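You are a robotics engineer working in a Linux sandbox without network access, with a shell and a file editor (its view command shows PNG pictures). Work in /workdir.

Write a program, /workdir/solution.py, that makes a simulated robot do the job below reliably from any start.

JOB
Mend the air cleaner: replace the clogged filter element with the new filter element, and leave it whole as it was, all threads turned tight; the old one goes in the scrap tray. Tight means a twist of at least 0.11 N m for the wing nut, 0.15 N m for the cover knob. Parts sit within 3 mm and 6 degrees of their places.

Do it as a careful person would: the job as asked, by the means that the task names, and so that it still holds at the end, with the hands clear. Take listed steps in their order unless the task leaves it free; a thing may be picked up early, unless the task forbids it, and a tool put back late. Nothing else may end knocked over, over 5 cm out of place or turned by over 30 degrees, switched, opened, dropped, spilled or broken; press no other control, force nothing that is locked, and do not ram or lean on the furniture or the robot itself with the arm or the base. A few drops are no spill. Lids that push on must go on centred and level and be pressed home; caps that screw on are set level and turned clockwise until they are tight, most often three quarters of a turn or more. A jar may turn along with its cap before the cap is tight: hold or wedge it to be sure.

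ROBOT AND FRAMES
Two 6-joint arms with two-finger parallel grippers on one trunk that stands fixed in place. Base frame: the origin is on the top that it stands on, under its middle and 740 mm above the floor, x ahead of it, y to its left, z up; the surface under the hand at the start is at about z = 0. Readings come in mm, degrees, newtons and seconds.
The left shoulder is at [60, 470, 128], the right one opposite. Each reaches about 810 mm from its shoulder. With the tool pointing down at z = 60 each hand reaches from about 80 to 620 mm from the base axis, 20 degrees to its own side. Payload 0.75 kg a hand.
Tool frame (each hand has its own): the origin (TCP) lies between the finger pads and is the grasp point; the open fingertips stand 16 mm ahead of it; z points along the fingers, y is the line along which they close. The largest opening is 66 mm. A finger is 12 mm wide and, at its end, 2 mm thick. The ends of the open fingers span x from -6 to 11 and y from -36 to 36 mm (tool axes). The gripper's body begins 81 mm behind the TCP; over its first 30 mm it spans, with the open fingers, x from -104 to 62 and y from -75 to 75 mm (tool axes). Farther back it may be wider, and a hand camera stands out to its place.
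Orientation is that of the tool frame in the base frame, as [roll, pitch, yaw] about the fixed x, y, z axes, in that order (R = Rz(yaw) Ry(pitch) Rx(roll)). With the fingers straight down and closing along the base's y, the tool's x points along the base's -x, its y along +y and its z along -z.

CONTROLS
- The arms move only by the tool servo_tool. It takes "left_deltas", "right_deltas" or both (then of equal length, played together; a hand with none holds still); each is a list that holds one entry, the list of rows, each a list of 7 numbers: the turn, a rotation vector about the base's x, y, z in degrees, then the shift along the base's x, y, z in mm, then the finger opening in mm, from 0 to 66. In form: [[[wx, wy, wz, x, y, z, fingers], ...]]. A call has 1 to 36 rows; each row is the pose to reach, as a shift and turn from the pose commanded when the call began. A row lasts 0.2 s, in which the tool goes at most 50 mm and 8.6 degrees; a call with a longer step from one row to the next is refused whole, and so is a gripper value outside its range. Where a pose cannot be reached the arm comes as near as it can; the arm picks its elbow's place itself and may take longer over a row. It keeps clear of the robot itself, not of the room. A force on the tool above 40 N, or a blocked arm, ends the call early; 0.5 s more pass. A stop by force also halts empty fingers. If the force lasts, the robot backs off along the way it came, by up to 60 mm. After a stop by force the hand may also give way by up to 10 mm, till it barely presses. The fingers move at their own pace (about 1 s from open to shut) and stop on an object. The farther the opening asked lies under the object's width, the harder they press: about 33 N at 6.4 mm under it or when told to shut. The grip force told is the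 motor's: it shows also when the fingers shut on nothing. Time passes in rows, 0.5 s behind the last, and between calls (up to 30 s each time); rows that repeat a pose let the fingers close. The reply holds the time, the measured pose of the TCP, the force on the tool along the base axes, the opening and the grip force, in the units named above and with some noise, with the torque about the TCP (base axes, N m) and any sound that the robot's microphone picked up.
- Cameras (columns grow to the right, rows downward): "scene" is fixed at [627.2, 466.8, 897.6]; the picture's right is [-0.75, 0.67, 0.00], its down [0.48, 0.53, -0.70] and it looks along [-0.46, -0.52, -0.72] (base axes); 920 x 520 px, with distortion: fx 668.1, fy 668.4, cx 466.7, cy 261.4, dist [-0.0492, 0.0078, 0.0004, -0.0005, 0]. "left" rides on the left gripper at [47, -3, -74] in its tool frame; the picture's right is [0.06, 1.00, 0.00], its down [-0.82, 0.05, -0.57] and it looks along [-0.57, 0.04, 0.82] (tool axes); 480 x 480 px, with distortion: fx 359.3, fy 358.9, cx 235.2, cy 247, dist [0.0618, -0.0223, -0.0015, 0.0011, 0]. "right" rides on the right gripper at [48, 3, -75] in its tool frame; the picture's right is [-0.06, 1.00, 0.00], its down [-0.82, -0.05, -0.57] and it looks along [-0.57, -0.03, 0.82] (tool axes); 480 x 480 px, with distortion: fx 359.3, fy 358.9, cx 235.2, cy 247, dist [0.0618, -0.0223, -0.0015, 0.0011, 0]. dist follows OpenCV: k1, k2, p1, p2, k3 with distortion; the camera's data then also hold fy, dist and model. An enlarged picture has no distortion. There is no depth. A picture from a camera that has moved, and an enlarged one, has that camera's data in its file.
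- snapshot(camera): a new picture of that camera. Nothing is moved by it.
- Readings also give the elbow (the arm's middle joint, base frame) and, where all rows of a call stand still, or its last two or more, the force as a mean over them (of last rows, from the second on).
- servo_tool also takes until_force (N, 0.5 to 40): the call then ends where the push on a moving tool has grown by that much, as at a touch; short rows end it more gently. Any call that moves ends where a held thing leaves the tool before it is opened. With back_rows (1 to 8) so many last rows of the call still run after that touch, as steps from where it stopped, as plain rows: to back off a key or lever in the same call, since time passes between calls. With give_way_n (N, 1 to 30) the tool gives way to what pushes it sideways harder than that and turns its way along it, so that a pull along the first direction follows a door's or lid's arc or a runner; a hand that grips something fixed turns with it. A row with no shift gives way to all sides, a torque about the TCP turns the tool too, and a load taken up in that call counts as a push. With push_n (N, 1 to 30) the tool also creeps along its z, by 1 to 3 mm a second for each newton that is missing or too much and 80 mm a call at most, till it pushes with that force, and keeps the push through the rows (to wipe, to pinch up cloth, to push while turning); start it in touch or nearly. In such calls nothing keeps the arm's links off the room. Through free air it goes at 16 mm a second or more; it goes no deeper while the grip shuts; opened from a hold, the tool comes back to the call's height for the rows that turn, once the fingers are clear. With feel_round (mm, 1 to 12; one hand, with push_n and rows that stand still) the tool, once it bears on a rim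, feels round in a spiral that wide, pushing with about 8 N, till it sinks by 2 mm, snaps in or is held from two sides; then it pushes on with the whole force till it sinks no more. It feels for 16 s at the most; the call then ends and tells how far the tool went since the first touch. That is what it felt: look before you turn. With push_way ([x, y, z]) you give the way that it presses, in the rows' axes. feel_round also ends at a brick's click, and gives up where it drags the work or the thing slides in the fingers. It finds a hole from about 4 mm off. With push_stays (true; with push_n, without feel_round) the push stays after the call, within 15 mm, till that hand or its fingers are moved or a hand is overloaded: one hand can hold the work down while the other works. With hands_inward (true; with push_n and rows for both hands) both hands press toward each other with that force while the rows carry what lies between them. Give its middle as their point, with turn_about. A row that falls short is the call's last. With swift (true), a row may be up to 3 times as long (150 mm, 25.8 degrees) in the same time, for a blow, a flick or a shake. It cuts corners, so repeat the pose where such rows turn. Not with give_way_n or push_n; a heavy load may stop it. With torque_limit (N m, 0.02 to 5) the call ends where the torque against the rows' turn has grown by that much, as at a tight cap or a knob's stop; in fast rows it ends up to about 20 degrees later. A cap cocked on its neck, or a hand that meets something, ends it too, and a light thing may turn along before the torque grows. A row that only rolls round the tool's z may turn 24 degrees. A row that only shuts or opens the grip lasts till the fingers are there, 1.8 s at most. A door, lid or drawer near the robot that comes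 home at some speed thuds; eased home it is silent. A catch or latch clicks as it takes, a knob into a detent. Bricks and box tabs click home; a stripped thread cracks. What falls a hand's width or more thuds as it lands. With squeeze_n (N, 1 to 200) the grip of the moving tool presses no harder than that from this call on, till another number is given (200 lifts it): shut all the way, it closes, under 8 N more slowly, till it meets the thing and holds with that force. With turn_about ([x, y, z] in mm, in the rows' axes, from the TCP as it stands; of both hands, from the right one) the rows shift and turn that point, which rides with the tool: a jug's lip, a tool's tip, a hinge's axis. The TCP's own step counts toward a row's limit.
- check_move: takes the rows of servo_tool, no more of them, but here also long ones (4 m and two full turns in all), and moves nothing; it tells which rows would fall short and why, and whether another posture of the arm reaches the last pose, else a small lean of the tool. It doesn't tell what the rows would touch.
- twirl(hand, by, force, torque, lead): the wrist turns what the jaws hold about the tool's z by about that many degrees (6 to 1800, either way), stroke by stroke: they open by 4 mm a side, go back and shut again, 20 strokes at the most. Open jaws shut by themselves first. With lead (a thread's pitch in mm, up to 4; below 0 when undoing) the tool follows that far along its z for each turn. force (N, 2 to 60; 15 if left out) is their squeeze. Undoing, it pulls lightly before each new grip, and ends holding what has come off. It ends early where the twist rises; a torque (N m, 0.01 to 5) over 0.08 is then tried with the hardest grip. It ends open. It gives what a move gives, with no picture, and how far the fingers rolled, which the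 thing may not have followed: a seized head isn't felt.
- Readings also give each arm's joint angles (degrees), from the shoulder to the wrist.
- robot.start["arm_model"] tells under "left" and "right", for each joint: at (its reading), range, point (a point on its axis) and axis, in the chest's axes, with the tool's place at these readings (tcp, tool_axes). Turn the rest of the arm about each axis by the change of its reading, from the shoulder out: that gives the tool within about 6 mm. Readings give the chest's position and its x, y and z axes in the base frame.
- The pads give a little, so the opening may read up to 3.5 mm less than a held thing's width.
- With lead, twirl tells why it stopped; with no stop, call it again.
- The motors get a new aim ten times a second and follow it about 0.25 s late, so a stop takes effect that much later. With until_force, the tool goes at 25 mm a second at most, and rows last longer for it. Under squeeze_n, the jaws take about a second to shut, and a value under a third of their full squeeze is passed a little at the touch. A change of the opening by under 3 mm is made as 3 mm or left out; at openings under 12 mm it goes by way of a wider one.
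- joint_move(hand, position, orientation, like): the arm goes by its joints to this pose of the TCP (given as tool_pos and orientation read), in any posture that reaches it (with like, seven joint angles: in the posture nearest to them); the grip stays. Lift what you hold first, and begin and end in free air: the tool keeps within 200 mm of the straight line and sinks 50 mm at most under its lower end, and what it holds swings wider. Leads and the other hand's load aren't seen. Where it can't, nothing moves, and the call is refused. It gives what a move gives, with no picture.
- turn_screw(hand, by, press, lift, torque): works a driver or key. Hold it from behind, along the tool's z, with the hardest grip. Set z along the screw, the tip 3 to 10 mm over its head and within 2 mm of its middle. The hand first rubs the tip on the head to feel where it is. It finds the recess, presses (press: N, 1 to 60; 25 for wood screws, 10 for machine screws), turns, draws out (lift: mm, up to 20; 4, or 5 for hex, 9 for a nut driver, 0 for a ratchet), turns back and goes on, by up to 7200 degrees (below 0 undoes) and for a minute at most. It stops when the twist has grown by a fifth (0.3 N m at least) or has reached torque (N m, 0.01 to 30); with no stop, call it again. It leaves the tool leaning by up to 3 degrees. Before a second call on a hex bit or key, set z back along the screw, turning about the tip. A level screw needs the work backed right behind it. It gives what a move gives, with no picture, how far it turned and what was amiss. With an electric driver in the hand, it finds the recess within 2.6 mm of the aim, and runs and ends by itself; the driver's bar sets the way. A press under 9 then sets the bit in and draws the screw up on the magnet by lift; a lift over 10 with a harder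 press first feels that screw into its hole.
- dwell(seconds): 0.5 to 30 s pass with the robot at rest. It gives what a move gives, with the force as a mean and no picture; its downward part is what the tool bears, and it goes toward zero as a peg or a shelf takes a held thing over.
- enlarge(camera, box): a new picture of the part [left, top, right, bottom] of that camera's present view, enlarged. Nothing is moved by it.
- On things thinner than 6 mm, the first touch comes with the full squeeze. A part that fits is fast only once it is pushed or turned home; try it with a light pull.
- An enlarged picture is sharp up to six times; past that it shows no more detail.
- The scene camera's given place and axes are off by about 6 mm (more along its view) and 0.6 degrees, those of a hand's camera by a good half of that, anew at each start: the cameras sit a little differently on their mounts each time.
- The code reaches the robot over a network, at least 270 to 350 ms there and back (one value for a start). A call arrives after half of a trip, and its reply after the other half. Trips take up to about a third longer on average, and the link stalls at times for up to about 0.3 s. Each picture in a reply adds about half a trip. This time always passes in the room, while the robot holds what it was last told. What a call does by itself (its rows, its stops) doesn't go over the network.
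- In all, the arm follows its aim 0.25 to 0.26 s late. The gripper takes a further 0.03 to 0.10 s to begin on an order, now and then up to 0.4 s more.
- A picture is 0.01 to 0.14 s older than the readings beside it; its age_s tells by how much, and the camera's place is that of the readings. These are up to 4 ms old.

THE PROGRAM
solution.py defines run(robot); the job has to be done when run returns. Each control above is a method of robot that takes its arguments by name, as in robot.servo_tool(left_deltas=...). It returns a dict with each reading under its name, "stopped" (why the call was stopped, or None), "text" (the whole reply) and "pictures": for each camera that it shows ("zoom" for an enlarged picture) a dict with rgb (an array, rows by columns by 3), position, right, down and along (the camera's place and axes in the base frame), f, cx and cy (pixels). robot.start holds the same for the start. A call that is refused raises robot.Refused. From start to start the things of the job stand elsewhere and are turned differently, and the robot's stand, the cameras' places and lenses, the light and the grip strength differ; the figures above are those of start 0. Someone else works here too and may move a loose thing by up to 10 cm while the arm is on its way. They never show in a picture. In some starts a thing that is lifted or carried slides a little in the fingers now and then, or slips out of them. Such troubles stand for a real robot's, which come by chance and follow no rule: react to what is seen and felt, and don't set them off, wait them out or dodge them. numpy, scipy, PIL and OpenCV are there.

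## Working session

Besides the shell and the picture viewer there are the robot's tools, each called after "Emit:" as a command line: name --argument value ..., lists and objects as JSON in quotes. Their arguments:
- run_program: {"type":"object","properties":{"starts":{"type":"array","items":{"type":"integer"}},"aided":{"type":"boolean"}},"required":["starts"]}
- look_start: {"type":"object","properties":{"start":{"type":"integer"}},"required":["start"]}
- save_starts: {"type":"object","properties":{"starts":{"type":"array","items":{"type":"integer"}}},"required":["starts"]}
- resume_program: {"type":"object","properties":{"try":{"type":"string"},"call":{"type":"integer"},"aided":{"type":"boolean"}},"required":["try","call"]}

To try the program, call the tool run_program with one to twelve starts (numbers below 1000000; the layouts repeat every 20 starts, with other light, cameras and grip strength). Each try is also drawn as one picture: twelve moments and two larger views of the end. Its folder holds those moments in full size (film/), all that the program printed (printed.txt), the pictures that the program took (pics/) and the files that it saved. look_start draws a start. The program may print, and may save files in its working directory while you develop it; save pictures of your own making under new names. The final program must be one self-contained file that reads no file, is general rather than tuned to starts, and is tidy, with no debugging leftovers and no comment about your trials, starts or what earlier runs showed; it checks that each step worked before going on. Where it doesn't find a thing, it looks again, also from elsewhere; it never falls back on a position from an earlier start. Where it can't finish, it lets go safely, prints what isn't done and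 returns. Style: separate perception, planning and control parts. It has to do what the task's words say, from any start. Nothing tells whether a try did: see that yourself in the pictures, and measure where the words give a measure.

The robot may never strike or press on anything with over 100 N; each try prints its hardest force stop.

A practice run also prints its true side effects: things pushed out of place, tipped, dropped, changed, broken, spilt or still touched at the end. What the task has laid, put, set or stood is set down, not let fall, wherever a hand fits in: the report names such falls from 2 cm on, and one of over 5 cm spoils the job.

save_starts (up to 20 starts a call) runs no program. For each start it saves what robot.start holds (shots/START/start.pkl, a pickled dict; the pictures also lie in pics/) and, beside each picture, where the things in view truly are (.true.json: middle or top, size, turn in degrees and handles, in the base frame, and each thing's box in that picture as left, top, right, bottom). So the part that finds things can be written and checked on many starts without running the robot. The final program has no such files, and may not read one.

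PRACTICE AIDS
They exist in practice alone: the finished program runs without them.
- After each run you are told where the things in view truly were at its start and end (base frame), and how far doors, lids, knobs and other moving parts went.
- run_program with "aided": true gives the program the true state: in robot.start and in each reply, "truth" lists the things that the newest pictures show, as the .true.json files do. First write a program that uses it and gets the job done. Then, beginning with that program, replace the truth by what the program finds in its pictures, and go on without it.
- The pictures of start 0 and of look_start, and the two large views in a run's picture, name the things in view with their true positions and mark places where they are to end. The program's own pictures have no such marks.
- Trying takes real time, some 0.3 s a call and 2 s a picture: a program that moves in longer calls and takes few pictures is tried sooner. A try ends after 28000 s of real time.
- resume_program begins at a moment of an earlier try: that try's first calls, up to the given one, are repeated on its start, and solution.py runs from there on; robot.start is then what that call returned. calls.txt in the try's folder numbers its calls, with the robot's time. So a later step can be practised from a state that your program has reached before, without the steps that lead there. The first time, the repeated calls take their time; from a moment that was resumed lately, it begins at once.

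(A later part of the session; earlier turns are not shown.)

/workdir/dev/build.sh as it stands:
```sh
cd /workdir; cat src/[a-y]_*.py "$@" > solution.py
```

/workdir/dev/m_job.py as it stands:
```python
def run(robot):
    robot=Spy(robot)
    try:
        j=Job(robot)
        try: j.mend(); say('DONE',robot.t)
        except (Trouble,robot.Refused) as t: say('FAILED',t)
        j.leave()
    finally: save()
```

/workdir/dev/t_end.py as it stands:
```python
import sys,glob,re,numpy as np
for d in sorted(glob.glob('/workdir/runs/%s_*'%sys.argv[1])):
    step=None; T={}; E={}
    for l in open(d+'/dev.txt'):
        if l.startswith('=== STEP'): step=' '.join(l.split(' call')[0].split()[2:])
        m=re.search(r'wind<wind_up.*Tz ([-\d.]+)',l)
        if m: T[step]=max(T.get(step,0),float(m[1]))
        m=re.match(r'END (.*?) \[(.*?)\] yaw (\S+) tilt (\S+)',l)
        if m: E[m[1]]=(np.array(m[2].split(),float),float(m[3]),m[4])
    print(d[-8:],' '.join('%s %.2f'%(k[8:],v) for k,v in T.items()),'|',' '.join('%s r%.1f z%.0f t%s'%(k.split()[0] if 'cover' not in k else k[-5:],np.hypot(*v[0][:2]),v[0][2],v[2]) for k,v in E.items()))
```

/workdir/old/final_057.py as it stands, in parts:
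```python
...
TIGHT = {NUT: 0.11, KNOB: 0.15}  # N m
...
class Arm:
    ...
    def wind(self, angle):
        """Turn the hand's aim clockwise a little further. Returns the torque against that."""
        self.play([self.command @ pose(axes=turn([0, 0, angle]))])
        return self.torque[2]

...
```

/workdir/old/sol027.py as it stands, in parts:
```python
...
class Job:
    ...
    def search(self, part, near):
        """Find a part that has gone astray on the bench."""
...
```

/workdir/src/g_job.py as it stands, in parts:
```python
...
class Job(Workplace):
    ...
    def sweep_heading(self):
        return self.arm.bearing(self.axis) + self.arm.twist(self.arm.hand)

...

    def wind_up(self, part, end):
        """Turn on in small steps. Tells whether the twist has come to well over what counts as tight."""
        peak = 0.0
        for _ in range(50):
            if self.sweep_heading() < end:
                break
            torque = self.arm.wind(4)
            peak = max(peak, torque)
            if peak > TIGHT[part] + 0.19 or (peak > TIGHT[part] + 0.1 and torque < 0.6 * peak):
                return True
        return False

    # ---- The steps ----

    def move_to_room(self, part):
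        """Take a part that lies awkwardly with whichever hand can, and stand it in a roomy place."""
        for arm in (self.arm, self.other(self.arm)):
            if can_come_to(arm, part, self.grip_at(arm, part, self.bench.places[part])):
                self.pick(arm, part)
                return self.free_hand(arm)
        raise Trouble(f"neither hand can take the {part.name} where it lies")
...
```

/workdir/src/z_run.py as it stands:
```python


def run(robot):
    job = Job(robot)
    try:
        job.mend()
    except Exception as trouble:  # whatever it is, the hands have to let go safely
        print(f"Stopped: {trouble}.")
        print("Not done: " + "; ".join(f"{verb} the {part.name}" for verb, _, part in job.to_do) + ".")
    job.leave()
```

```bash
cd /workdir; cat > dev/t_wind2.py <<'E'
import sys,glob,re,numpy as np
rows=[]
for r in sys.argv[1:]:
  for d in sorted(glob.glob('/workdir/runs/%s_*'%r)):
    try: T=open(d+'/dev.txt').read()
    except: continue
    m=re.search(r'=== STEP install wing nut(.*?)=== STEP install .*cover',T,re.S)
    if not m or 'TROUBLE' in m[1]: continue
    L=m[1].split('\n'); ev=[]
    for l in L:
        k=re.search(r' (roll<screw|wind<wind|grip<grasp<grasp_to|relax<release)\S* \[(.*?)\] h(\S+).*Tz (\S+) w (\S+)',l)
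        if k: ev.append((k[1][:4],float(k[3]),float(k[4]),float(k[5]),'torque grew' in l))
    e=re.search(r'END wing nut .* yaw (\S+)',m[1])
    last=max(i for i,x in enumerate(ev) if x[0]=='grip')
    rolls=[x[2] for x in ev if x[0]=='roll' and not x[4]]
    print(d[-13:],'n',len(rolls),'run',np.round(np.mean(rolls[:-2]),2),rolls[-2:],'| yaw',e and e[1],' '.join('%s h%.0f %.2f w%.1f;'%(x[0][0:2],*x[1:4]) for x in ev[last:]))
E
python dev/t_wind2.py 054 056 058 | cut -c1-260
```

```text
/054_start503 n 12 run 0.04 [0.03, 0.21] | yaw 92.0 gr h88 -0.06 w14.9; ro h75 -0.13 w14.2; wi h74 0.18 w14.2; wi h70 0.26 w14.5; wi h66 0.30 w14.5; wi h63 0.36 w14.5; re h63 -0.04 w14.5;
/054_start520 n 13 run 0.05 [0.07, 0.09] | yaw 25.0 gr h78 -0.06 w15.1; ro h19 -0.14 w14.3; wi h18 0.15 w14.3; wi h14 0.20 w14.3; wi h11 0.27 w14.3; wi h6 0.25 w14.3; wi h2 0.29 w14.3; wi h-1 0.31 w14.3; re h-1 -0.10 w14.3;
/054_start521 n 12 run 0.01 [0.03, 0.01] | yaw -110.0 gr h91 -0.04 w15.3; ro h52 -0.12 w14.3; wi h51 0.27 w14.3; wi h47 0.27 w14.6; wi h43 0.27 w14.8; wi h39 0.22 w15.1; wi h35 0.26 w15.1; wi h32 0.39 w15.1; re h32 -0.03 w15.1;
/054_start526 n 12 run 0.06 [0.05, 0.06] | yaw 41.0 gr h89 0.04 w15.1; ro h30 -0.14 w14.3; wi h28 0.28 w14.3; wi h25 0.28 w14.5; wi h21 0.29 w14.5; wi h17 0.30 w14.5; wi h13 0.32 w14.5; re h13 -0.07 w14.5;
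/054_start529 n 12 run 0.03 [0.03, 0.13] | yaw 47.0 gr h83 -0.02 w15.4; ro h36 -0.12 w14.4; wi h35 0.23 w14.4; wi h31 0.21 w14.4; wi h27 0.28 w14.4; wi h24 0.30 w14.4; wi h20 0.34 w14.4; re h21 -0.01 w14.4;
/054_start532 n 12 run 0.02 [0.03, 0.09] | yaw 13.0 gr h89 0.01 w15.4; ro h23 -0.12 w14.6; wi h22 0.18 w14.3; wi h18 0.24 w14.6; wi h14 0.23 w14.6; wi h10 0.22 w14.6; wi h6 0.22 w14.6; wi h2 0.25 w14.6; wi h-2 0.26 w14.6; wi h-6 0.29 w14.6; wi h-10 0.27 w14.6;
/054_start533 n 12 run 0.02 [0.01, 0.1] | yaw 43.0 gr h81 0.01 w15.2; ro h19 -0.04 w14.4; wi h17 0.35 w14.4; re h17 0.03 w14.4;
/054_start535 n 12 run 0.05 [0.03, 0.02] | yaw 69.0 gr h99 0.04 w15.1; ro h42 -0.01 w14.4; wi h40 0.32 w14.4; re h40 -0.05 w14.4;
/054_start537 n 12 run 0.04 [0.04, 0.14] | yaw 37.0 gr h77 -0.07 w15.2; ro h27 -0.20 w14.3; wi h25 0.17 w14.3; wi h22 0.27 w14.3; wi h18 0.30 w14.3; wi h14 0.30 w14.6; wi h11 0.28 w14.6; wi h6 0.28 w14.9; wi h3 0.33 w15.2; re h4 0.01 w14.9;
/054_start538 n 12 run 0.01 [-0.02, 0.07] | yaw 57.0 gr h93 0.01 w15.4; ro h36 -0.07 w14.6; wi h34 0.19 w14.6; wi h30 0.33 w14.6; re h30 -0.01 w14.6;
/054_start543 n 12 run 0.06 [0.04, 0.13] | yaw 78.0 gr h85 -0.01 w15.2; ro h54 -0.08 w14.4; wi h53 0.35 w14.4; re h54 -0.08 w14.4;
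/056_start622 n 12 run 0.0 [-0.01, 0.14] | yaw 100.0 gr h107 0.00 w15.1; ro h78 -0.08 w14.3; wi h77 0.26 w14.3; wi h73 0.31 w14.3; re h74 -0.03 w14.3;
/056_start623 n 12 run 0.05 [0.0, 0.05] | yaw 33.0 gr h82 -0.06 w15.3; ro h40 -0.13 w14.4; wi h38 0.25 w14.4; wi h34 0.18 w14.5; wi h30 0.23 w14.5; wi h26 0.26 w14.5; wi h22 0.23 w14.6; wi h18 0.25 w14.9; wi h14 0.29 w15.2; wi h10 0.26 w15.2; wi h6 0.22 w15.3;
/056_start624 n 12 run 0.04 [-0.01, 0.1] | yaw 47.0 gr h77 0.02 w15.1; ro h22 -0.03 w14.3; wi h21 0.31 w14.3; re h21 -0.01 w14.3;
/056_start625 n 12 run 0.02 [0.0, 0.09] | yaw -85.0 gr h106 0.04 w15.1; ro h74 -0.07 w14.4; wi h72 0.24 w14.4; wi h69 0.30 w14.8; wi h64 0.25 w14.8; wi h60 0.28 w15.1; wi h57 0.33 w15.1; re h57 0.03 w15.1;
/056_start627 n 12 run 0.06 [0.1, 0.09] | yaw 32.0 gr h90 -0.01 w15.4; ro h28 -0.09 w14.3; wi h26 0.18 w14.3; wi h22 0.21 w14.4; wi h18 0.20 w14.4; wi h14 0.22 w14.4; wi h10 0.25 w14.4; wi h6 0.31 w14.4; re h6 0.00 w14.4;
/056_start628 n 12 run 0.04 [0.06, 0.04] | yaw -122.0 gr h90 -0.02 w15.2; ro h35 0.03 w14.4; wi h33 0.27 w14.4; wi h29 0.29 w14.8; wi h25 0.35 w15.2; re h26 0.03 w14.8;
/056_start630 n 12 run 0.05 [0.09, 0.08] | yaw 11.0 gr h90 -0.02 w15.3; ro h-1 -0.03 w14.3; wi h-3 0.22 w14.3; wi h-6 0.25 w14.3; wi h-11 0.28 w14.3; wi h-14 0.36 w14.3; re h-14 -0.07 w14.3;
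/056_start631 n 12 run 0.03 [0.07, 0.06] | yaw -122.0 gr h95 0.01 w15.1; ro h44 -0.10 w14.4; wi h42 0.21 w14.4; wi h39 0.25 w14.4; wi h35 0.26 w14.4; wi h31 0.34 w14.4; re h31 -0.04 w14.4;
/056_start634 n 12 run 0.03 [0.06, 0.16] | yaw -123.0 gr h97 0.01 w15.2; ro h32 -0.03 w14.5; wi h31 0.39 w14.5; re h31 -0.04 w14.5;
/056_start636 n 13 run 0.02 [0.06, -0.01] | yaw -110.0 gr h98 0.00 w15.4; ro h98 -0.01 w15.1; wi h95 0.04 w15.1; wi h90 0.09 w15.1; wi h86 0.08 w15.1; wi h82 0.05 w15.1; wi h78 0.01 w15.1; wi h74 0.08 w15.1; wi h70 0.08 w15.1; wi h67 0.04 w15.1; wi h63 0.11 w1
058_start1104 n 12 run 0.03 [0.05, 0.11] | yaw 58.0 gr h80 0.01 w15.1; ro h65 -0.17 w15.1; wi h63 0.22 w15.1; wi h59 0.21 w15.1; wi h55 0.15 w15.1; wi h51 0.11 w15.1; re h51 -0.24 w15.1;
058_start1105 n 12 run 0.03 [0.07, 0.13] | yaw 76.0 gr h101 0.09 w15.3; ro h44 -0.04 w15.0; wi h42 0.25 w15.1; wi h39 0.37 w15.3; re h39 -0.01 w15.2;
058_start1106 n 12 run 0.04 [-0.02, 0.09] | yaw 48.0 gr h97 0.07 w15.5; ro h19 0.06 w14.9; wi h17 0.37 w14.9; re h18 0.05 w14.9;
058_start1107 n 12 run 0.06 [0.07, 0.13] | yaw 68.0 gr h91 0.01 w15.2; ro h48 -0.04 w14.1; wi h46 0.26 w14.4; wi h43 0.31 w14.4; re h43 0.03 w14.4;
058_start1109 n 12 run 0.04 [0.01, 0.24] | yaw 99.0 gr h91 -0.03 w14.8; ro h74 -0.03 w14.4; wi h72 0.32 w14.4; re h72 -0.03 w14.4;
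058_start1118 n 12 run 0.03 [-0.05, 0.05] | yaw 80.0 gr h91 0.02 w15.2; ro h58 -0.07 w14.3; wi h56 0.25 w14.4; wi h52 0.36 w14.5; re h53 0.06 w14.5;
```

```bash
cd /workdir; python - <<'E'
p='src/g_job.py'; s=open(p).read()
a=s.index('    def wind_up(self, part, end):'); b=s.index('    # ---- The steps ----')
s=s[:a]+'''    def wind_up(self, part, end):
        """Turn on in small steps. Tells whether the twist came far over what counts as tight, or stayed well over."""
        firm_steps = 0
        for _ in range(50):
            if self.sweep_heading() < end:
                break
            excess = self.arm.wind(4) - TIGHT[part]
            firm_steps += excess > 0.1
            if excess > 0.19 or firm_steps == 8:
                return True
        return False

'''+s[b:]
open(p,'w').write(s)
E
awk 'length>120' src/*.py | wc -l; sh dev/build.sh dev/hook.py dev/m_job.py; diff <(cat src/[a-y]_*.py src/z_run.py) old/final_057.py
```

```text
0
1630,1631c1630,1631
<         """Turn on in small steps. Tells whether the twist came far over what counts as tight, or stayed well over."""
<         firm_steps = 0
---
>         """Turn on in small steps. Tells whether the twist has come to well over what counts as tight."""
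>         peak = 0.0
1635,1637c1635,1637
<             excess = self.arm.wind(4) - TIGHT[part]
<             firm_steps += excess > 0.1
<             if excess > 0.19 or firm_steps == 8:
---
>             torque = self.arm.wind(4)
>             peak = max(peak, torque)
>             if peak > TIGHT[part] + 0.19 or (peak > TIGHT[part] + 0.1 and torque < 0.6 * peak):
```

Emit:
run_program --starts '[1104,414,701,708,710,712,713,715,716,719,703,709]' --aided true

```text
start 1104: the program ran to its end; ended at 1744 s after 1192 calls; force stops 0; side effects: none; picture: runs/059_start1104/film.png
truly, at the start (base frame, mm): new filter element middle [121.0, 232.0, 23.0], turned 23.0 degrees; air cleaner cover middle [180.0, 20.0, 68.0], turned -90.0 degrees; cover knob middle [180.0, 20.0, 121.0], turned -90.0 degrees; scrap top [300.0, -250.0, 4.0], turned -90.0 degrees; scrap tray middle [300.0, -250.0, 15.0], turned -90.0 degrees; leaflet middle [571.0, -17.0, 133.0], turned -96.0 degrees
truly, at the end (base frame, mm): air cleaner cover middle [180.0, 19.0, 68.0], turned -90.0 degrees; cover knob middle [180.0, 20.0, 121.0], turned -86.0 degrees; clogged filter element middle [299.0, -245.0, 27.0], turned -90.0 degrees; scrap top [300.0, -250.0, 4.0], turned -90.0 degrees; scrap tray middle [300.0, -250.0, 15.0], turned -90.0 degrees

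start 414: the program ran to its end; ended at 1747 s after 1100 calls; force stops 0; side effects: none; picture: runs/059_start414/film.png
truly, at the start (base frame, mm): new filter element middle [61.0, -198.0, 23.0], turned 92.0 degrees; air cleaner cover middle [170.0, -120.0, 68.0], turned 90.0 degrees; cover knob middle [170.0, -120.0, 121.0], turned 90.0 degrees
truly, at the end (base frame, mm): new filter element middle [94.0, -191.0, 30.0], turned 91.0 degrees; foam sleeve middle [167.0, -117.0, 43.0], turned 87.0 degrees; sealing washer middle [292.0, -35.0, 4.0], turned 90.0 degrees; wide washer middle [289.0, -296.0, 2.0], turned 90.0 degrees; air cleaner cover middle [332.0, -176.0, 42.0], turned 90.0 degrees; wing nut middle [230.0, -285.0, 9.0], turned -111.0 degrees; cover knob middle [170.0, -287.0, 11.0], turned -112.0 degrees; clogged filter element middle [174.0, 56.0, 23.0], turned 90.0 degrees; scrap top [50.0, 150.0, 4.0], turned 90.0 degrees; scrap tray middle [50.0, 150.0, 15.0], turned 90.0 degrees

start 701: the program ran to its end; ended at 1733 s after 1258 calls; force stops 0; side effects: none; picture: runs/059_start701/film.png
truly, at the start (base frame, mm): new filter element middle [119.0, -272.0, 23.0], turned 6.0 degrees; air cleaner cover middle [220.0, -120.0, 68.0], turned 90.0 degrees; cover knob middle [220.0, -120.0, 121.0], turned 90.0 degrees
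truly, at the end (base frame, mm): air cleaner cover middle [220.0, -120.0, 68.0], turned 89.0 degrees; cover knob middle [220.0, -120.0, 121.0], turned -122.0 degrees; clogged filter element middle [99.0, 149.0, 27.0], turned 90.0 degrees; scrap top [100.0, 150.0, 4.0], turned 90.0 degrees; scrap tray middle [100.0, 150.0, 15.0], turned 90.0 degrees

start 708: the program ran to its end; ended at 1919 s after 1363 calls; force stops 0; side effects: none; picture: runs/059_start708/film.png
truly, at the start (base frame, mm): new filter element middle [313.0, 246.0, 23.0], turned 17.0 degrees; air cleaner cover middle [230.0, 70.0, 68.0], turned -90.0 degrees; cover knob middle [230.0, 70.0, 121.0], turned -90.0 degrees; scrap top [350.0, -200.0, 4.0], turned -90.0 degrees; scrap tray middle [350.0, -200.0, 15.0], turned -90.0 degrees; leaflet middle [563.0, 10.0, 133.0], turned -92.0 degrees
truly, at the end (base frame, mm): air cleaner cover middle [230.0, 70.0, 68.0], turned -90.0 degrees; cover knob middle [230.0, 70.0, 121.0], turned -90.0 degrees; clogged filter element middle [349.0, -200.0, 27.0], turned -90.0 degrees; scrap top [350.0, -200.0, 4.0], turned -90.0 degrees; scrap tray middle [350.0, -200.0, 15.0], turned -90.0 degrees

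start 710: the program ran to its end; ended at 1839 s after 1274 calls; force stops 0; side effects: none; picture: runs/059_start710/film.png
truly, at the start (base frame, mm): new filter element middle [345.0, 239.0, 23.0], turned 151.0 degrees; air cleaner cover middle [230.0, 70.0, 68.0], turned -90.0 degrees; cover knob middle [230.0, 70.0, 121.0], turned -90.0 degrees; scrap top [350.0, -200.0, 4.0], turned -90.0 degrees; scrap tray middle [350.0, -200.0, 15.0], turned -90.0 degrees; leaflet middle [598.0, 67.0, 133.0], turned -82.0 degrees
truly, at the end (base frame, mm): air cleaner cover middle [230.0, 70.0, 68.0], turned -90.0 degrees; cover knob middle [230.0, 70.0, 121.0], turned -96.0 degrees; clogged filter element middle [349.0, -200.0, 27.0], turned -91.0 degrees; scrap top [350.0, -200.0, 4.0], turned -90.0 degrees; scrap tray middle [350.0, -200.0, 15.0], turned -90.0 degrees

start 712: the program ran to its end; ended at 1888 s after 1243 calls; force stops 0; side effects: none; picture: runs/059_start712/film.png
truly, at the start (base frame, mm): new filter element middle [229.0, 246.0, 23.0], turned 56.0 degrees; air cleaner cover middle [230.0, 70.0, 68.0], turned -90.0 degrees; cover knob middle [230.0, 70.0, 121.0], turned -90.0 degrees; scrap top [350.0, -200.0, 4.0], turned -90.0 degrees; scrap tray middle [350.0, -200.0, 15.0], turned -90.0 degrees; leaflet middle [561.0, -10.0, 133.0], turned -87.0 degrees
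truly, at the end (base frame, mm): air cleaner cover middle [230.0, 69.0, 68.0], turned -90.0 degrees; cover knob middle [230.0, 70.0, 121.0], turned -99.0 degrees; clogged filter element middle [348.0, -199.0, 27.0], turned -90.0 degrees; scrap top [350.0, -200.0, 4.0], turned -90.0 degrees; scrap tray middle [350.0, -200.0, 15.0], turned -90.0 degrees

start 713: the program ran to its end; ended at 1709 s after 1181 calls; force stops 0; side effects: none; picture: runs/059_start713/film.png
truly, at the start (base frame, mm): new filter element middle [251.0, 271.0, 23.0], turned -35.0 degrees; air cleaner cover middle [130.0, -30.0, 68.0], turned -90.0 degrees; cover knob middle [130.0, -30.0, 121.0], turned -90.0 degrees; scrap top [250.0, -300.0, 4.0], turned -90.0 degrees; leaflet middle [461.0, -89.0, 133.0], turned -79.0 degrees; scrap tray middle [250.0, -300.0, 15.0], turned -90.0 degrees
truly, at the end (base frame, mm): air cleaner cover middle [129.0, -31.0, 68.0], turned -90.0 degrees; cover knob middle [130.0, -30.0, 121.0], turned -93.0 degrees; clogged filter element middle [249.0, -302.0, 27.0], turned -90.0 degrees; scrap top [250.0, -300.0, 4.0], turned -90.0 degrees; scrap tray middle [250.0, -300.0, 15.0], turned -90.0 degrees; leaflet middle [461.0, -89.0, 133.0], turned -79.0 degrees

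start 715: the program ran to its end; ended at 1798 s after 1211 calls; force stops 0; side effects: none; picture: runs/059_start715/film.png
truly, at the start (base frame, mm): new filter element middle [326.0, 200.0, 23.0], turned 11.0 degrees; air cleaner cover middle [230.0, 70.0, 68.0], turned -90.0 degrees; cover knob middle [230.0, 70.0, 121.0], turned -90.0 degrees; scrap top [350.0, -200.0, 4.0], turned -90.0 degrees; leaflet middle [552.0, 152.0, 133.0], turned -88.0 degrees; scrap tray middle [350.0, -200.0, 15.0], turned -90.0 degrees
truly, at the end (base frame, mm): air cleaner cover middle [230.0, 69.0, 68.0], turned -91.0 degrees; cover knob middle [230.0, 70.0, 121.0], turned -76.0 degrees; clogged filter element middle [350.0, -198.0, 27.0], turned -90.0 degrees; scrap top [350.0, -200.0, 4.0], turned -90.0 degrees; scrap tray middle [350.0, -200.0, 15.0], turned -90.0 degrees

start 716: the program ran to its end; ended at 1770 s after 1282 calls; force stops 0; side effects: none; picture: runs/059_start716/film.png
truly, at the start (base frame, mm): new filter element middle [295.0, -177.0, 23.0], turned 80.0 degrees; air cleaner cover middle [220.0, -20.0, 68.0], turned 90.0 degrees; cover knob middle [220.0, -20.0, 121.0], turned 90.0 degrees; scrap top [100.0, 250.0, 4.0], turned 90.0 degrees; scrap tray middle [100.0, 250.0, 15.0], turned 90.0 degrees
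truly, at the end (base frame, mm): air cleaner cover middle [220.0, -19.0, 68.0], turned 90.0 degrees; cover knob middle [220.0, -20.0, 121.0], turned -116.0 degrees; clogged filter element middle [99.0, 248.0, 27.0], turned 90.0 degrees; scrap top [100.0, 250.0, 4.0], turned 90.0 degrees; scrap tray middle [100.0, 250.0, 15.0], turned 90.0 degrees

start 719: the program ran to its end; ended at 1757 s after 1238 calls; force stops 0; side effects: none; picture: runs/059_start719/film.png
truly, at the start (base frame, mm): new filter element middle [359.0, 153.0, 23.0], turned -64.0 degrees; air cleaner cover middle [230.0, 70.0, 68.0], turned -90.0 degrees; cover knob middle [230.0, 70.0, 121.0], turned -90.0 degrees; scrap top [350.0, -200.0, 4.0], turned -90.0 degrees; scrap tray middle [350.0, -200.0, 15.0], turned -90.0 degrees; leaflet middle [603.0, 168.0, 133.0], turned -85.0 degrees
truly, at the end (base frame, mm): air cleaner cover middle [230.0, 70.0, 68.0], turned -90.0 degrees; cover knob middle [230.0, 70.0, 121.0], turned -94.0 degrees; clogged filter element middle [350.0, -200.0, 27.0], turned -90.0 degrees; scrap top [350.0, -200.0, 4.0], turned -90.0 degrees; scrap tray middle [350.0, -200.0, 15.0], turned -90.0 degrees

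start 703: the program ran to its end; ended at 1882 s after 1300 calls; force stops 0; side effects: none; picture: runs/059_start703/film.png
truly, at the start (base frame, mm): new filter element middle [213.0, 212.0, 23.0], turned -123.0 degrees; air cleaner cover middle [180.0, 20.0, 68.0], turned -90.0 degrees; cover knob middle [180.0, 20.0, 121.0], turned -90.0 degrees; scrap top [300.0, -250.0, 4.0], turned -90.0 degrees; leaflet middle [503.0, 149.0, 133.0], turned -108.0 degrees; scrap tray middle [300.0, -250.0, 15.0], turned -90.0 degrees
truly, at the end (base frame, mm): air cleaner cover middle [180.0, 19.0, 68.0], turned -90.0 degrees; cover knob middle [180.0, 20.0, 121.0], turned -132.0 degrees; clogged filter element middle [299.0, -250.0, 27.0], turned -90.0 degrees; scrap top [300.0, -250.0, 4.0], turned -90.0 degrees; scrap tray middle [300.0, -250.0, 15.0], turned -90.0 degrees; leaflet middle [503.0, 149.0, 133.0], turned -108.0 degrees

start 709: the program ran to its end; ended at 1948 s after 1289 calls; force stops 1, the hardest at 40 N; side effects: none; picture: runs/059_start709/film.png
truly, at the start (base frame, mm): new filter element middle [299.0, 342.0, 23.0], turned -97.0 degrees; air cleaner cover middle [180.0, 20.0, 68.0], turned -90.0 degrees; cover knob middle [180.0, 20.0, 121.0], turned -90.0 degrees; scrap top [300.0, -250.0, 4.0], turned -90.0 degrees; scrap tray middle [300.0, -250.0, 15.0], turned -90.0 degrees; leaflet middle [544.0, -98.0, 133.0], turned -81.0 degrees
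truly, at the end (base frame, mm): air cleaner cover middle [180.0, 19.0, 68.0], turned -90.0 degrees; cover knob middle [180.0, 20.0, 121.0], turned -85.0 degrees; clogged filter element middle [300.0, -250.0, 27.0], turned -90.0 degrees; scrap top [300.0, -250.0, 4.0], turned -90.0 degrees; scrap tray middle [300.0, -250.0, 15.0], turned -90.0 degrees
```

```bash
cd /workdir; python dev/t_end.py 059; for d in runs/059_*; do echo "== $d"; grep -n '!!! TROUBLE\|DONE\|FAILED' $d/dev.txt | cut -c1-200; done; awk '/=== STEP install new filter/,0' runs/059_start414/dev.txt | head -90 | cut -c1-230
```

```text
tart1104 wing nut 0.31 cover knob 0.35 | new r1.0 z49 t0 foam r0.0 z43 t0 sealing r0.0 z76 t0 wide r1.0 z82 t0 wing r0.0 z93 t0 cover r1.0 z68 t0  knob r0.0 z121 t0
start414  | 
start701 wing nut 0.32 cover knob 0.47 | new r1.0 z49 t0 foam r1.4 z43 t0 sealing r1.0 z76 t0 wide r1.0 z82 t0 wing r0.0 z93 t0 cover r0.0 z68 t0  knob r0.0 z121 t0
start703 wing nut 0.33 cover knob 0.35 | new r1.0 z49 t0 foam r1.0 z43 t0 sealing r1.4 z76 t0 wide r0.0 z82 t0 wing r0.0 z93 t0 cover r1.0 z68 t0  knob r0.0 z121 t0
start708 wing nut 0.34 cover knob 0.35 | new r1.0 z49 t0 foam r1.0 z43 t0 sealing r1.0 z76 t0 wide r1.0 z82 t0 wing r0.0 z93 t0 cover r0.0 z68 t0  knob r0.0 z121 t0
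start709 wing nut 0.37 cover knob 0.38 | new r1.0 z49 t0 foam r0.0 z43 t0 sealing r1.0 z76 t0 wide r1.0 z82 t0 wing r0.0 z93 t0 cover r1.0 z68 t0  knob r0.0 z121 t0
start710 wing nut 0.34 cover knob 0.37 | new r0.0 z49 t0 foam r0.0 z43 t0 sealing r0.0 z76 t0 wide r1.0 z82 t0 wing r0.0 z93 t0 cover r0.0 z68 t0  knob r0.0 z121 t0
start712 wing nut 0.32 cover knob 0.34 | new r0.0 z49 t0 foam r0.0 z43 t0 sealing r0.0 z76 t0 wide r1.0 z82 t0 wing r0.0 z93 t0 cover r1.0 z68 t0  knob r0.0 z121 t0
start713 wing nut 0.33 cover knob 0.37 | new r1.4 z49 t0 foam r1.0 z43 t0 sealing r1.4 z76 t0 wide r1.0 z82 t0 wing r0.0 z93 t0 cover r1.4 z68 t0  knob r0.0 z121 t0
start715 wing nut 0.53 cover knob 0.36 | new r1.0 z49 t0 foam r0.0 z43 t0 sealing r1.0 z76 t0 wide r0.0 z82 t0 wing r0.0 z93 t0 cover r1.0 z68 t0  knob r0.0 z121 t0
start716 wing nut 0.36 cover knob 0.48 | new r1.0 z49 t0 foam r0.0 z43 t0 sealing r1.4 z76 t0 wide r1.0 z82 t0 wing r0.0 z93 t0 cover r1.0 z68 t0  knob r0.0 z121 t0
start719 wing nut 0.31 cover knob 0.38 | new r0.0 z49 t0 foam r0.0 z43 t0 sealing r1.0 z76 t0 wide r1.0 z82 t0 wing r0.0 z93 t0 cover r0.0 z68 t0  knob r0.0 z121 t0
== runs/059_start1104
1115:DONE 1740.4
== runs/059_start414
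595:!!! TROUBLE play<play<travel<fly the new filter element left the fingers
682:!!! TROUBLE pick<move_to_room<recover<do_next_step the fingers are not around the new filter element
738:!!! TROUBLE pick<move_to_room<recover<do_next_step the fingers are not around the new filter element
795:!!! TROUBLE see_on_bench<pick<move_to_room<recover the new filter element is not where it was
846:!!! TROUBLE seek<recover<do_next_step<att the new filter element is nowhere to be seen
922:!!! TROUBLE seek<recover<do_next_step<att the new filter element is nowhere to be seen
992:!!! TROUBLE seek<recover<do_next_step<att the new filter element is nowhere to be seen
1062:!!! TROUBLE seek<recover<do_next_step<att the new filter element is nowhere to be seen
1063:FAILED the new filter element is nowhere to be seen
== runs/059_start701
1183:DONE 1728.4
== runs/059_start703
1003:!!! TROUBLE see_on_bench<pick<fetch<install the cover knob is not where it was
1218:DONE 1878.2
== runs/059_start708
595:!!! TROUBLE slide_on<install<do_next_step<att the new filter element catches on the foam sleeve
1288:DONE 1914.7
== runs/059_start709
1212:DONE 1943.7
== runs/059_start710
1196:DONE 1834.8
== runs/059_start712
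1180:DONE 1883.5
== runs/059_start713
1108:DONE 1706.0
== runs/059_start715
1145:DONE 1794.0
== runs/059_start716
474:!!! TROUBLE play<play<travel<fly the wide washer left the fingers
1220:DONE 1766.5
== runs/059_start719
1163:DONE 1753.1
=== STEP install new filter element call 622 t 881.1
623 t885 r travel<fly<view_from [ 175.7 -137.4 125.5] h90 tl0.1 lag [-0.5 0.4 -0.3] F [0 0 3] Tz -0.03 w 66.0  
SEE foam sleeve see_sleeve<centre_sleeve c0.80 s0.93 v0.99 [ 176.5 -124.2 25.7] moved [ 0.2 0.2 -0.3 -0.1 -0. 0. ] ERR [ 0.2 0.2 -0.3] yaw 0.0 tilt 0.1/0
626 t890 r travel<fly<view_from [ 67.1 -266. 219.5] h89 tl0.5 lag [-1. 0. 0.7] F [0 6 2] Tz 0.02 w 66.0  
629 t893 r travel<fly<approach [ 68. -202.2 117. ] h93 tl0.2 lag [-0.1 0.4 -0.6] F [-1 0 3] Tz -0.02 w 66.0  
630 t894 r hover<approach<pick [ 68. -203. 107.6] h93 tl0.2 lag [-0.4 0.5 -0.6] F [ 1 -1 3] Tz -0.09 w 66.0  
631 t896 r hover<approach<pick [ 68.3 -203.5 100.5] h93 tl0.1 lag [-0.2 0.2 -0.4] F [0 0 4] Tz 0.0 w 66.0  
632 t896 r hover<approach<pick [ 67.2 -203.4 93.9] h93 tl0.3 lag [-0.1 0.2 -0.3] F [0 1 4] Tz 0.01 w 66.0  
SEE new filter element see_on_bench<pick c0.95 s1.00 v0.91 [ 67.3 -201.9 -0.7] moved [-0.4 1.6 -0.8 -0.2 0. -0.9] ERR [-0.2 0.8 -0.7] yaw -0.1 tilt 0.2/0
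635 t900 r glide<pick<fetch [ 67.1 -202.5 84.5] h92 tl0.5 lag [-0.4 0.2 -0.6] F [ 0 -1 2] Tz -0.01 w 66.0  
636 t901 r glide<pick<fetch [ 67.1 -201.5 76.4] h92 tl0.4 lag [-0.3 0.3 -0.6] F [0 1 4] Tz -0.06 w 66.0  
637 t902 r glide<pick<fetch [ 67.4 -201.5 67.9] h92 tl0.3 lag [-0.1 0.2 -0.3] F [-1 1 3] Tz 0.03 w 66.0  
638 t903 r glide<pick<fetch [ 67.4 -201.4 63.4] h92 tl0.3 lag [-0.2 0.2 -0.3] F [1 1 4] Tz 0.04 w 66.0  
639 t904 r glide<pick<fetch [ 67.4 -202.4 58.7] h92 tl0.4 lag [-0. -0.1 -0. ] F [0 0 4] Tz 0.05 w 66.0  
640 t905 r glide<settle<pick [ 67.4 -202.1 55.5] h92 tl0.3 lag [-0.1 -0. -0.2] F [1 1 4] Tz 0.03 w 66.0  
641 t906 r glide<settle<pick [ 67.3 -201.4 52.6] h92 tl0.4 lag [-0.1 -0. -0.1] F [0 1 3] Tz 0.03 w 66.0  
SEE new filter element see_on_bench<pick c0.95 s1.00 v0.89 [ 67.4 -201. -2.1] moved [ 0.1 0.8 -1.3 0.2 0. -0. ] ERR [-0.1 1.6 -2.1] yaw -0.1 tilt 0.1/0
644 t910 r grip<grasp<pick [ 67.2 -202. 51.4] h92 tl0.4 lag [-0.3 -0.1 -0. ] F [1 1 3] Tz -0.05 w 44.6  
645 t912 r go_straight<rise<pick [ 67. -201.3 91.5] h92 tl0.4 lag [-1.2 -0.6 0.2] F [ 0 0 -6] Tz 0.01 w 44.6  
!!! TROUBLE play<play<travel<fly the new filter element left the fingers
647 t916 r relax<release<free_hand [ 99.3 -177.3 195.7] h91 tl0.6 lag [-0.8 -0.1 -0.2] F [ 0 -3 -4] Tz -0.01 w 0.0  
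648 t917 r grip<release<free_hand [ 99.5 -177.2 196. ] h91 tl0.7 lag [-0.8 -0.1 -0.1] F [ 1 2 -2] Tz -0.01 w 15.8  
649 t919 r travel<fly<view_from [ 176.2 -124.3 132. ] h90 tl0.6 lag [ 0.2 -0.1 -0.1] F [1 1 5] Tz -0.04 w 65.3  
650 t920 r ANCHOR moved [ 0. -0.1 -3.6 -0.4 0.1 -0. ] adrift False lag [-0.02 -0.19 -0.23 0.08 0.06 -0.23]
SEE new filter element sight_on_stud<seek_on_stud c0.00 s0.00 v0.00 [ 176.3 -124.4 26. ] moved [0. 0. 0. 0. 0. 0.] 
SEE new filter element sight_on_stud<seek_on_stud c0.00 s0.00 v0.00 [ 176.3 -124.4 26. ] moved [0. 0. 0. 0. 0. 0.] 
SEE new filter element sight_on_stud<seek_on_stud c0.00 s0.00 v0.00 [ 176.3 -124.4 32. ] moved [0. 0. 0. 0. 0. 0.] 
SEE new filter element sight_on_stud<seek_on_stud c0.00 s0.00 v0.00 [ 176.3 -124.4 38. ] moved [0. 0. 0. 0. 0. 0.] 
SEE new filter element sight_on_stud<seek_on_stud c0.00 s0.00 v0.00 [ 176.3 -124.4 44. ] moved [0. 0. 0. 0. 0. 0.] 
SEE new filter element sight_on_stud<seek_on_stud c0.00 s0.00 v0.00 [ 176.3 -124.4 50. ] moved [0. 0. 0. 0. 0. 0.] 
SEE new filter element sight_on_stud<seek_on_stud c0.00 s0.00 v0.00 [ 176.3 -124.4 56. ] moved [0. 0. 0. 0. 0. 0.] 
SEE new filter element sight_on_stud<seek_on_stud c0.00 s0.00 v0.00 [ 176.3 -124.4 62. ] moved [0. 0. 0. 0. 0. 0.] 
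SEE new filter element sight_on_stud<seek_on_stud c0.00 s0.00 v0.00 [ 176.3 -124.4 68. ] moved [0. 0. 0. 0. 0. 0.] 
SEE new filter element sight_on_stud<seek_on_stud c-0.00 s0.00 v0.00 [ 176.3 -124.4 74. ] moved [0. 0. 0. 0. 0. 0.] 
653 t925 r travel<fly<view_from [ 176.2 -124.8 130.3] h50 tl0.2 lag [-0.1 -0. -0.3] F [1 0 3] Tz 0.0 w 65.3  
SEE new filter element sight_on_stud<seek_on_stud c0.00 s0.00 v0.00 [ 176.3 -124.4 26. ] moved [0. 0. 0. 0. 0. 0.] 
SEE new filter element sight_on_stud<seek_on_stud c0.00 s0.00 v0.00 [ 176.3 -124.4 26. ] moved [0. 0. 0. 0. 0. 0.] 
SEE new filter element sight_on_stud<seek_on_stud c0.00 s0.00 v0.00 [ 176.3 -124.4 32. ] moved [0. 0. 0. 0. 0. 0.] 
SEE new filter element sight_on_stud<seek_on_stud c0.00 s0.00 v0.00 [ 176.3 -124.4 38. ] moved [0. 0. 0. 0. 0. 0.] 
SEE new filter element sight_on_stud<seek_on_stud c0.00 s0.00 v0.00 [ 176.3 -124.4 44. ] moved [0. 0. 0. 0. 0. 0.] 
SEE new filter element sight_on_stud<seek_on_stud c0.00 s0.00 v0.00 [ 176.3 -124.4 50. ] moved [0. 0. 0. 0. 0. 0.] 
SEE new filter element sight_on_stud<seek_on_stud c-0.00 s0.00 v0.00 [ 176.3 -124.4 56. ] moved [0. 0. 0. 0. 0. 0.] 
SEE new filter element sight_on_stud<seek_on_stud c-0.00 s0.00 v0.00 [ 176.3 -124.4 62. ] moved [0. 0. 0. 0. 0. 0.] 
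SEE new filter element sight_on_stud<seek_on_stud c-0.00 s0.00 v0.00 [ 176.3 -124.4 68. ] moved [0. 0. 0. 0. 0. 0.] 
SEE new filter element sight_on_stud<seek_on_stud c-0.00 s0.00 v0.00 [ 176.3 -124.4 74. ] moved [0. 0. 0. 0. 0. 0.] 
656 t929 r travel<fly<view_from [ 91.9 -241.9 221.1] h83 tl0.1 lag [-1.1 0.3 -0.1] F [2 6 2] Tz -0.01 w 65.3  
SEE wing nut sightings<find c0.67 s0.69 v0.36 [ 235.1 -289. -0.1] moved [ 5.2 -2.2 -0.1 -0. -0. -67.5] ERR [-1.5 0.2 -0.4] yaw -67.4 tilt 0.0/0
SEE clogged filter element sightings<find c0.94 s0.92 v1.00 [179.3 50.3 0.7] moved [ 3.5 15.7 0.7 0.2 -0. 0.2] ERR [-0.6 -1.4 0.7] yaw 0.2 tilt 0.2/0
SEE scrap tray sightings<find c1.00 s1.00 v0.23 [530.3 217.4 0. ] moved [ 54. -14.2 0. -0. -0. -90.8] ERR [474.7 71. 0. ] yaw 89.3 tilt 0.0/0
SEE sealing washer sightings<find c0.78 s0.96 v0.56 [297. -39.9 -0. ] moved [ 2.9 -2.8 -0. 0. -0. 0.1] ERR [-1.1 -0.8 -0. ] yaw 0.0 tilt 0.0/0
SEE cover knob sightings<find c0.94 s0.97 v0.49 [ 175.8 -290.7 0.1] moved [-3.3 -6.3 0.1 0. -0. -0.6] ERR [-0.9 0.6 0.1] yaw -1.0 tilt 0.0/0
659 t936 r travel<fly<view_from [ 157.3 -207.5 220.5] h154 tl0.2 lag [-0. -0.8 -0.2] F [-2 -6 -4] Tz 0.02 w 65.3  
662 t944 r travel<fly<view_from [ 35.4 -193.2 219.4] h14 tl0.2 lag [-0.2 -0.9 0.1] F [ 0 -6 -4] Tz 0.01 w 65.3  
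SEE wing nut sightings<find c0.67 s0.93 v0.67 [ 235.6 -290.4 -0. ] moved [-0.1 -2.4 -0. 0. 0. -1.4] ERR [-1.1 -1.1 -0.4] yaw -1.2 tilt 0.0/0
SEE wide washer sightings<find c0.94 s0.81 v0.83 [ 294.3 -301.8 0. ] moved [ 0.6 -1.7 0. 0. 0. 0.1] ERR [-1.3 -1.7 0. ] yaw 0.0 tilt 0.0/0
SEE cover sightings<find c0.83 s0.83 v1.00 [ 335.9 -181.3 0.9] moved [ 9. 1.8 0.9 -0.1 -0. 0.5] ERR [-2.6 -1.2 0.9] yaw 0.4 tilt 0.1/0
SEE sealing washer sightings<find c0.64 s1.00 v1.00 [296. -41.7 -0. ] moved [-0.7 -0.5 -0. -0. 0. 0.4] ERR [-2.1 -2.6 -0. ] yaw 0.0 tilt 0.0/0
SEE cover knob sightings<find c0.62 s0.70 v0.40 [30.2 -5.7 -0. ] moved [ 1.7 8.2 -0. 0. -0. -6. ] ERR [-145.9 286. -0. ] yaw -6.4 tilt 0.0/0
665 t951 r travel<fly<view_from [ 173. -399.2 291.7] h120 tl0.2 lag [-0.2 -0.7 -0.1] F [ 0 1 -4] Tz 0.05 w 65.3  
SEE wing nut sightings<find c0.81 s0.98 v1.00 [ 234.5 -289.7 -0. ] moved [-0.3 -0.5 -0. 0. 0. 0.6] ERR [-2.2 -0.4 -0.4] yaw 0.8 tilt 0.0/0
SEE scrap tray sightings<find c0.82 s0.64 v1.00 [ 52.8 149.1 0.4] moved [41.7 69.7 0.4 0. 0.1 0.3] ERR [-2.9 3.7 0.4] yaw 0.4 tilt 0.1/0
SEE cover knob sightings<find c0.89 s0.98 v1.00 [ 174.9 -291.5 0.2] moved [ 0.4 -2.6 0.2 -0. 0. 0.2] ERR [-1.7 -0.1 0.2] yaw -0.2 tilt 0.0/0
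668 t956 r travel<fly<view_from [ 194.4 -399.5 291.5] h85 tl0.2 lag [ 0.1 -0.7 -0.3] F [-3 -2 -4] Tz 0.02 w 65.3  
671 t960 r travel<fly<view_from [ 346.1 -392. 290. ] h90 tl0.1 lag [-0.2 -0.9 -0.1] F [-6 -1 -4] Tz -0.01 w 65.3  
SEE scrap tray sightings<find c0.97 s0.84 v0.52 [ 54.1 151.5 0. ] moved [-25. -0.1 0. 0. 0. 0.9] ERR [-1.6 6.1 0. ] yaw 1.0 tilt 0.1/0
SEE scrap tray sightings<find c0.98 s1.00 v0.29 [ 541.8 -357.1 -0. ] moved [26.3 3.2 -0. -0. -0. -0.3] ERR [ 485. -503.6 -0. ] yaw -0.2 tilt 0.0/0
SEE sealing washer sightings<find c0.62 s1.00 v1.00 [297.6 -37.3 -0. ] moved [ 0.3 -0.3 -0. 0. 0. -0. ] ERR [-0.5 1.8 -0. ] yaw 0.0 tilt 0.0/0
674 t965 r travel<fly<view_from [ 314.6 -179.7 289.6] h90 tl0.2 lag [-0.1 -1.2 0.3] F [-6 -8 -6] Tz 0.06 w 65.3  
SEE scrap tray sightings<find c0.99 s1.00 v0.26 [ 537.3 -141.9 -0. ] moved [37.5 -9.4 -0. -0. -0. -0.3] ERR [ 480.9 -288.3 -0. ] yaw -0.2 tilt 0.0/0
SEE sealing washer sightings<find c0.69 s1.00 v1.00 [297.1 -40.1 -0.1] moved [ 0.2 0.4 -0.1 -0. 0. -0. ] ERR [-1. -1. -0.1] yaw 0.0 tilt 0.0/0
677 t970 r travel<fly<view_from [ 154.8 -210.5 291. ] h90 tl0.1 lag [-0.9 -0.3 -0. ] F [2 6 5] Tz -0.01 w 65.3  
SEE scrap tray sightings<find c0.89 s0.80 v1.00 [ 54.4 144.1 0.1] moved [10.5 57.5 0.1 0.4 -0. -0.2] ERR [-1.3 -1.3 0.1] yaw -0.1 tilt 0.4/0
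680 t974 r travel<fly<withdraw [ 223.9 -389.9 290.6] h45 tl0.2 lag [-0.4 -0.3 0.1] F [4 2 3] Tz 0.02 w 65.3  
681 t978 l travel<fly<view_from [173.8 389.3 297.4] h-120 tl0.3 lag [-0.5 0.1 0.1] F [ 4 -2 5] Tz 0.02 w 66.0  
684 t982 l travel<fly<view_from [192.3 388.5 297. ] h-85 tl0.2 lag [ 0. -0.8 -0.3] F [-2 1 -5] Tz -0.02 w 66.0  
687 t986 l travel<fly<view_from [341.8 380.6 297.7] h-90 tl0.2 lag [ 0.2 -1. -0.2] F [-6 2 -5] Tz 0.02 w 66.0  
690 t990 l travel<fly<view_from [313.4 168.5 297.3] h-90 tl0.3 lag [-0.4 -0.4 -0.2] F [-8 9 -8] Tz 0.03 w 66.0  
693 t994 l travel<fly<view_from [153.4 197.3 299.6] h-90 tl0.3 lag [-1.4 0.7 -0.6] F [ 3 -8 6] Tz 0.0 w 66.0  
696 t999 l travel<fly<withdraw [223.1 379.2 299.1] h-45 tl0.2 lag [-0.8 0.5 -0.3] F [ 6 -3 6] Tz 0.01 w 66.0  
697 t1001 r travel<fly<view_from [ 156.7 -187.8 219.2] h73 tl0.1 lag [ 0. -1.1 -0.1] F [-1 -6 -3] Tz -0.02 w 65.3  
700 t1006 r travel<fly<view_from [ 226.7 -164.4 219.6] h143 tl0.1 lag [ 0. -1.1 0.3] F [-4 -7 -4] Tz -0.02 w 65.3  
703 t1013 r travel<fly<view_from [ 110.5 -127.2 219.6] h3 tl0.1 lag [-0.3 -0.7 -0.2] F [ 0 -6 -3] Tz 0.0 w 65.3  
SEE new filter element sightings<find_fallen c0.77 s0.63 v0.58 [ 108.2 -193.6 8.3] moved [-2.7 -9.7 8.3 0.8 -0.4 17. ] ERR [ 8.7 0.6 -0.7] yaw -0.0 tilt 0.8/50
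SEE new filter element sightings<find_fallen c0.76 s0.61 v0.57 [ 108.8 -195.6 14.5] moved [-4.3 -8.7 -3.5 0. -0.5 16.8] ERR [ 9.1 -1.1 5.5] yaw -0.2 tilt 0.5/50
SEE new filter element sightings<find_fallen c0.67 s0.65 v0.44 [ 113.3 -210. 64.3] moved [ -6.3 -13.9 -7.7 -0. -1. 15.3] ERR [ 13.5 -15.5 55.2] yaw -1.7 tilt 1.0/50
SEE new filter element sightings<find_fallen c0.67 s0.65 v0.44 [ 113.7 -210.7 65.1] moved [ -8.1 -11.6 -24.9 -0.5 -1.2 15.3] ERR [ 13.7 -16. 56.1] yaw -1.8 tilt 1.3/50
SEE new filter element sightings<find_fallen c0.97 s0.96 v0.75 [ 110.3 -191.7 4.9] moved [-7.9 1.9 4.9 -0.2 4.7 19.6] ERR [12.7 3.2 -4.2] yaw 2.6 tilt 4.7/50
SEE new filter element sightings<find_fallen c0.97 s0.93 v0.75 [ 112. -191.9 6.3] moved [-16.6 1.7 -11.7 -0.8 3.7 20.2] ERR [13.9 3.2 -2.7] yaw 3.2 tilt 3.7/50
SEE new filter element sightings<find_fallen c0.95 s0.82 v0.76 [ 117.2 -192.1 11.5] moved [-31.7 1.3 -42.5 -2.6 0.9 20.8] ERR [18. 3.5 2.4] yaw 3.9 tilt 2.7/50
SEE new filter element find_fallen<seek c0.77 s0.62 v0.57 [ 108.6 -194.8 12. ] moved [-67.7 -70.5 2. 0.4 -0.4 16.9] ERR [ 9. -0.5 3. ] yaw -0.1 tilt 0.5/50
```

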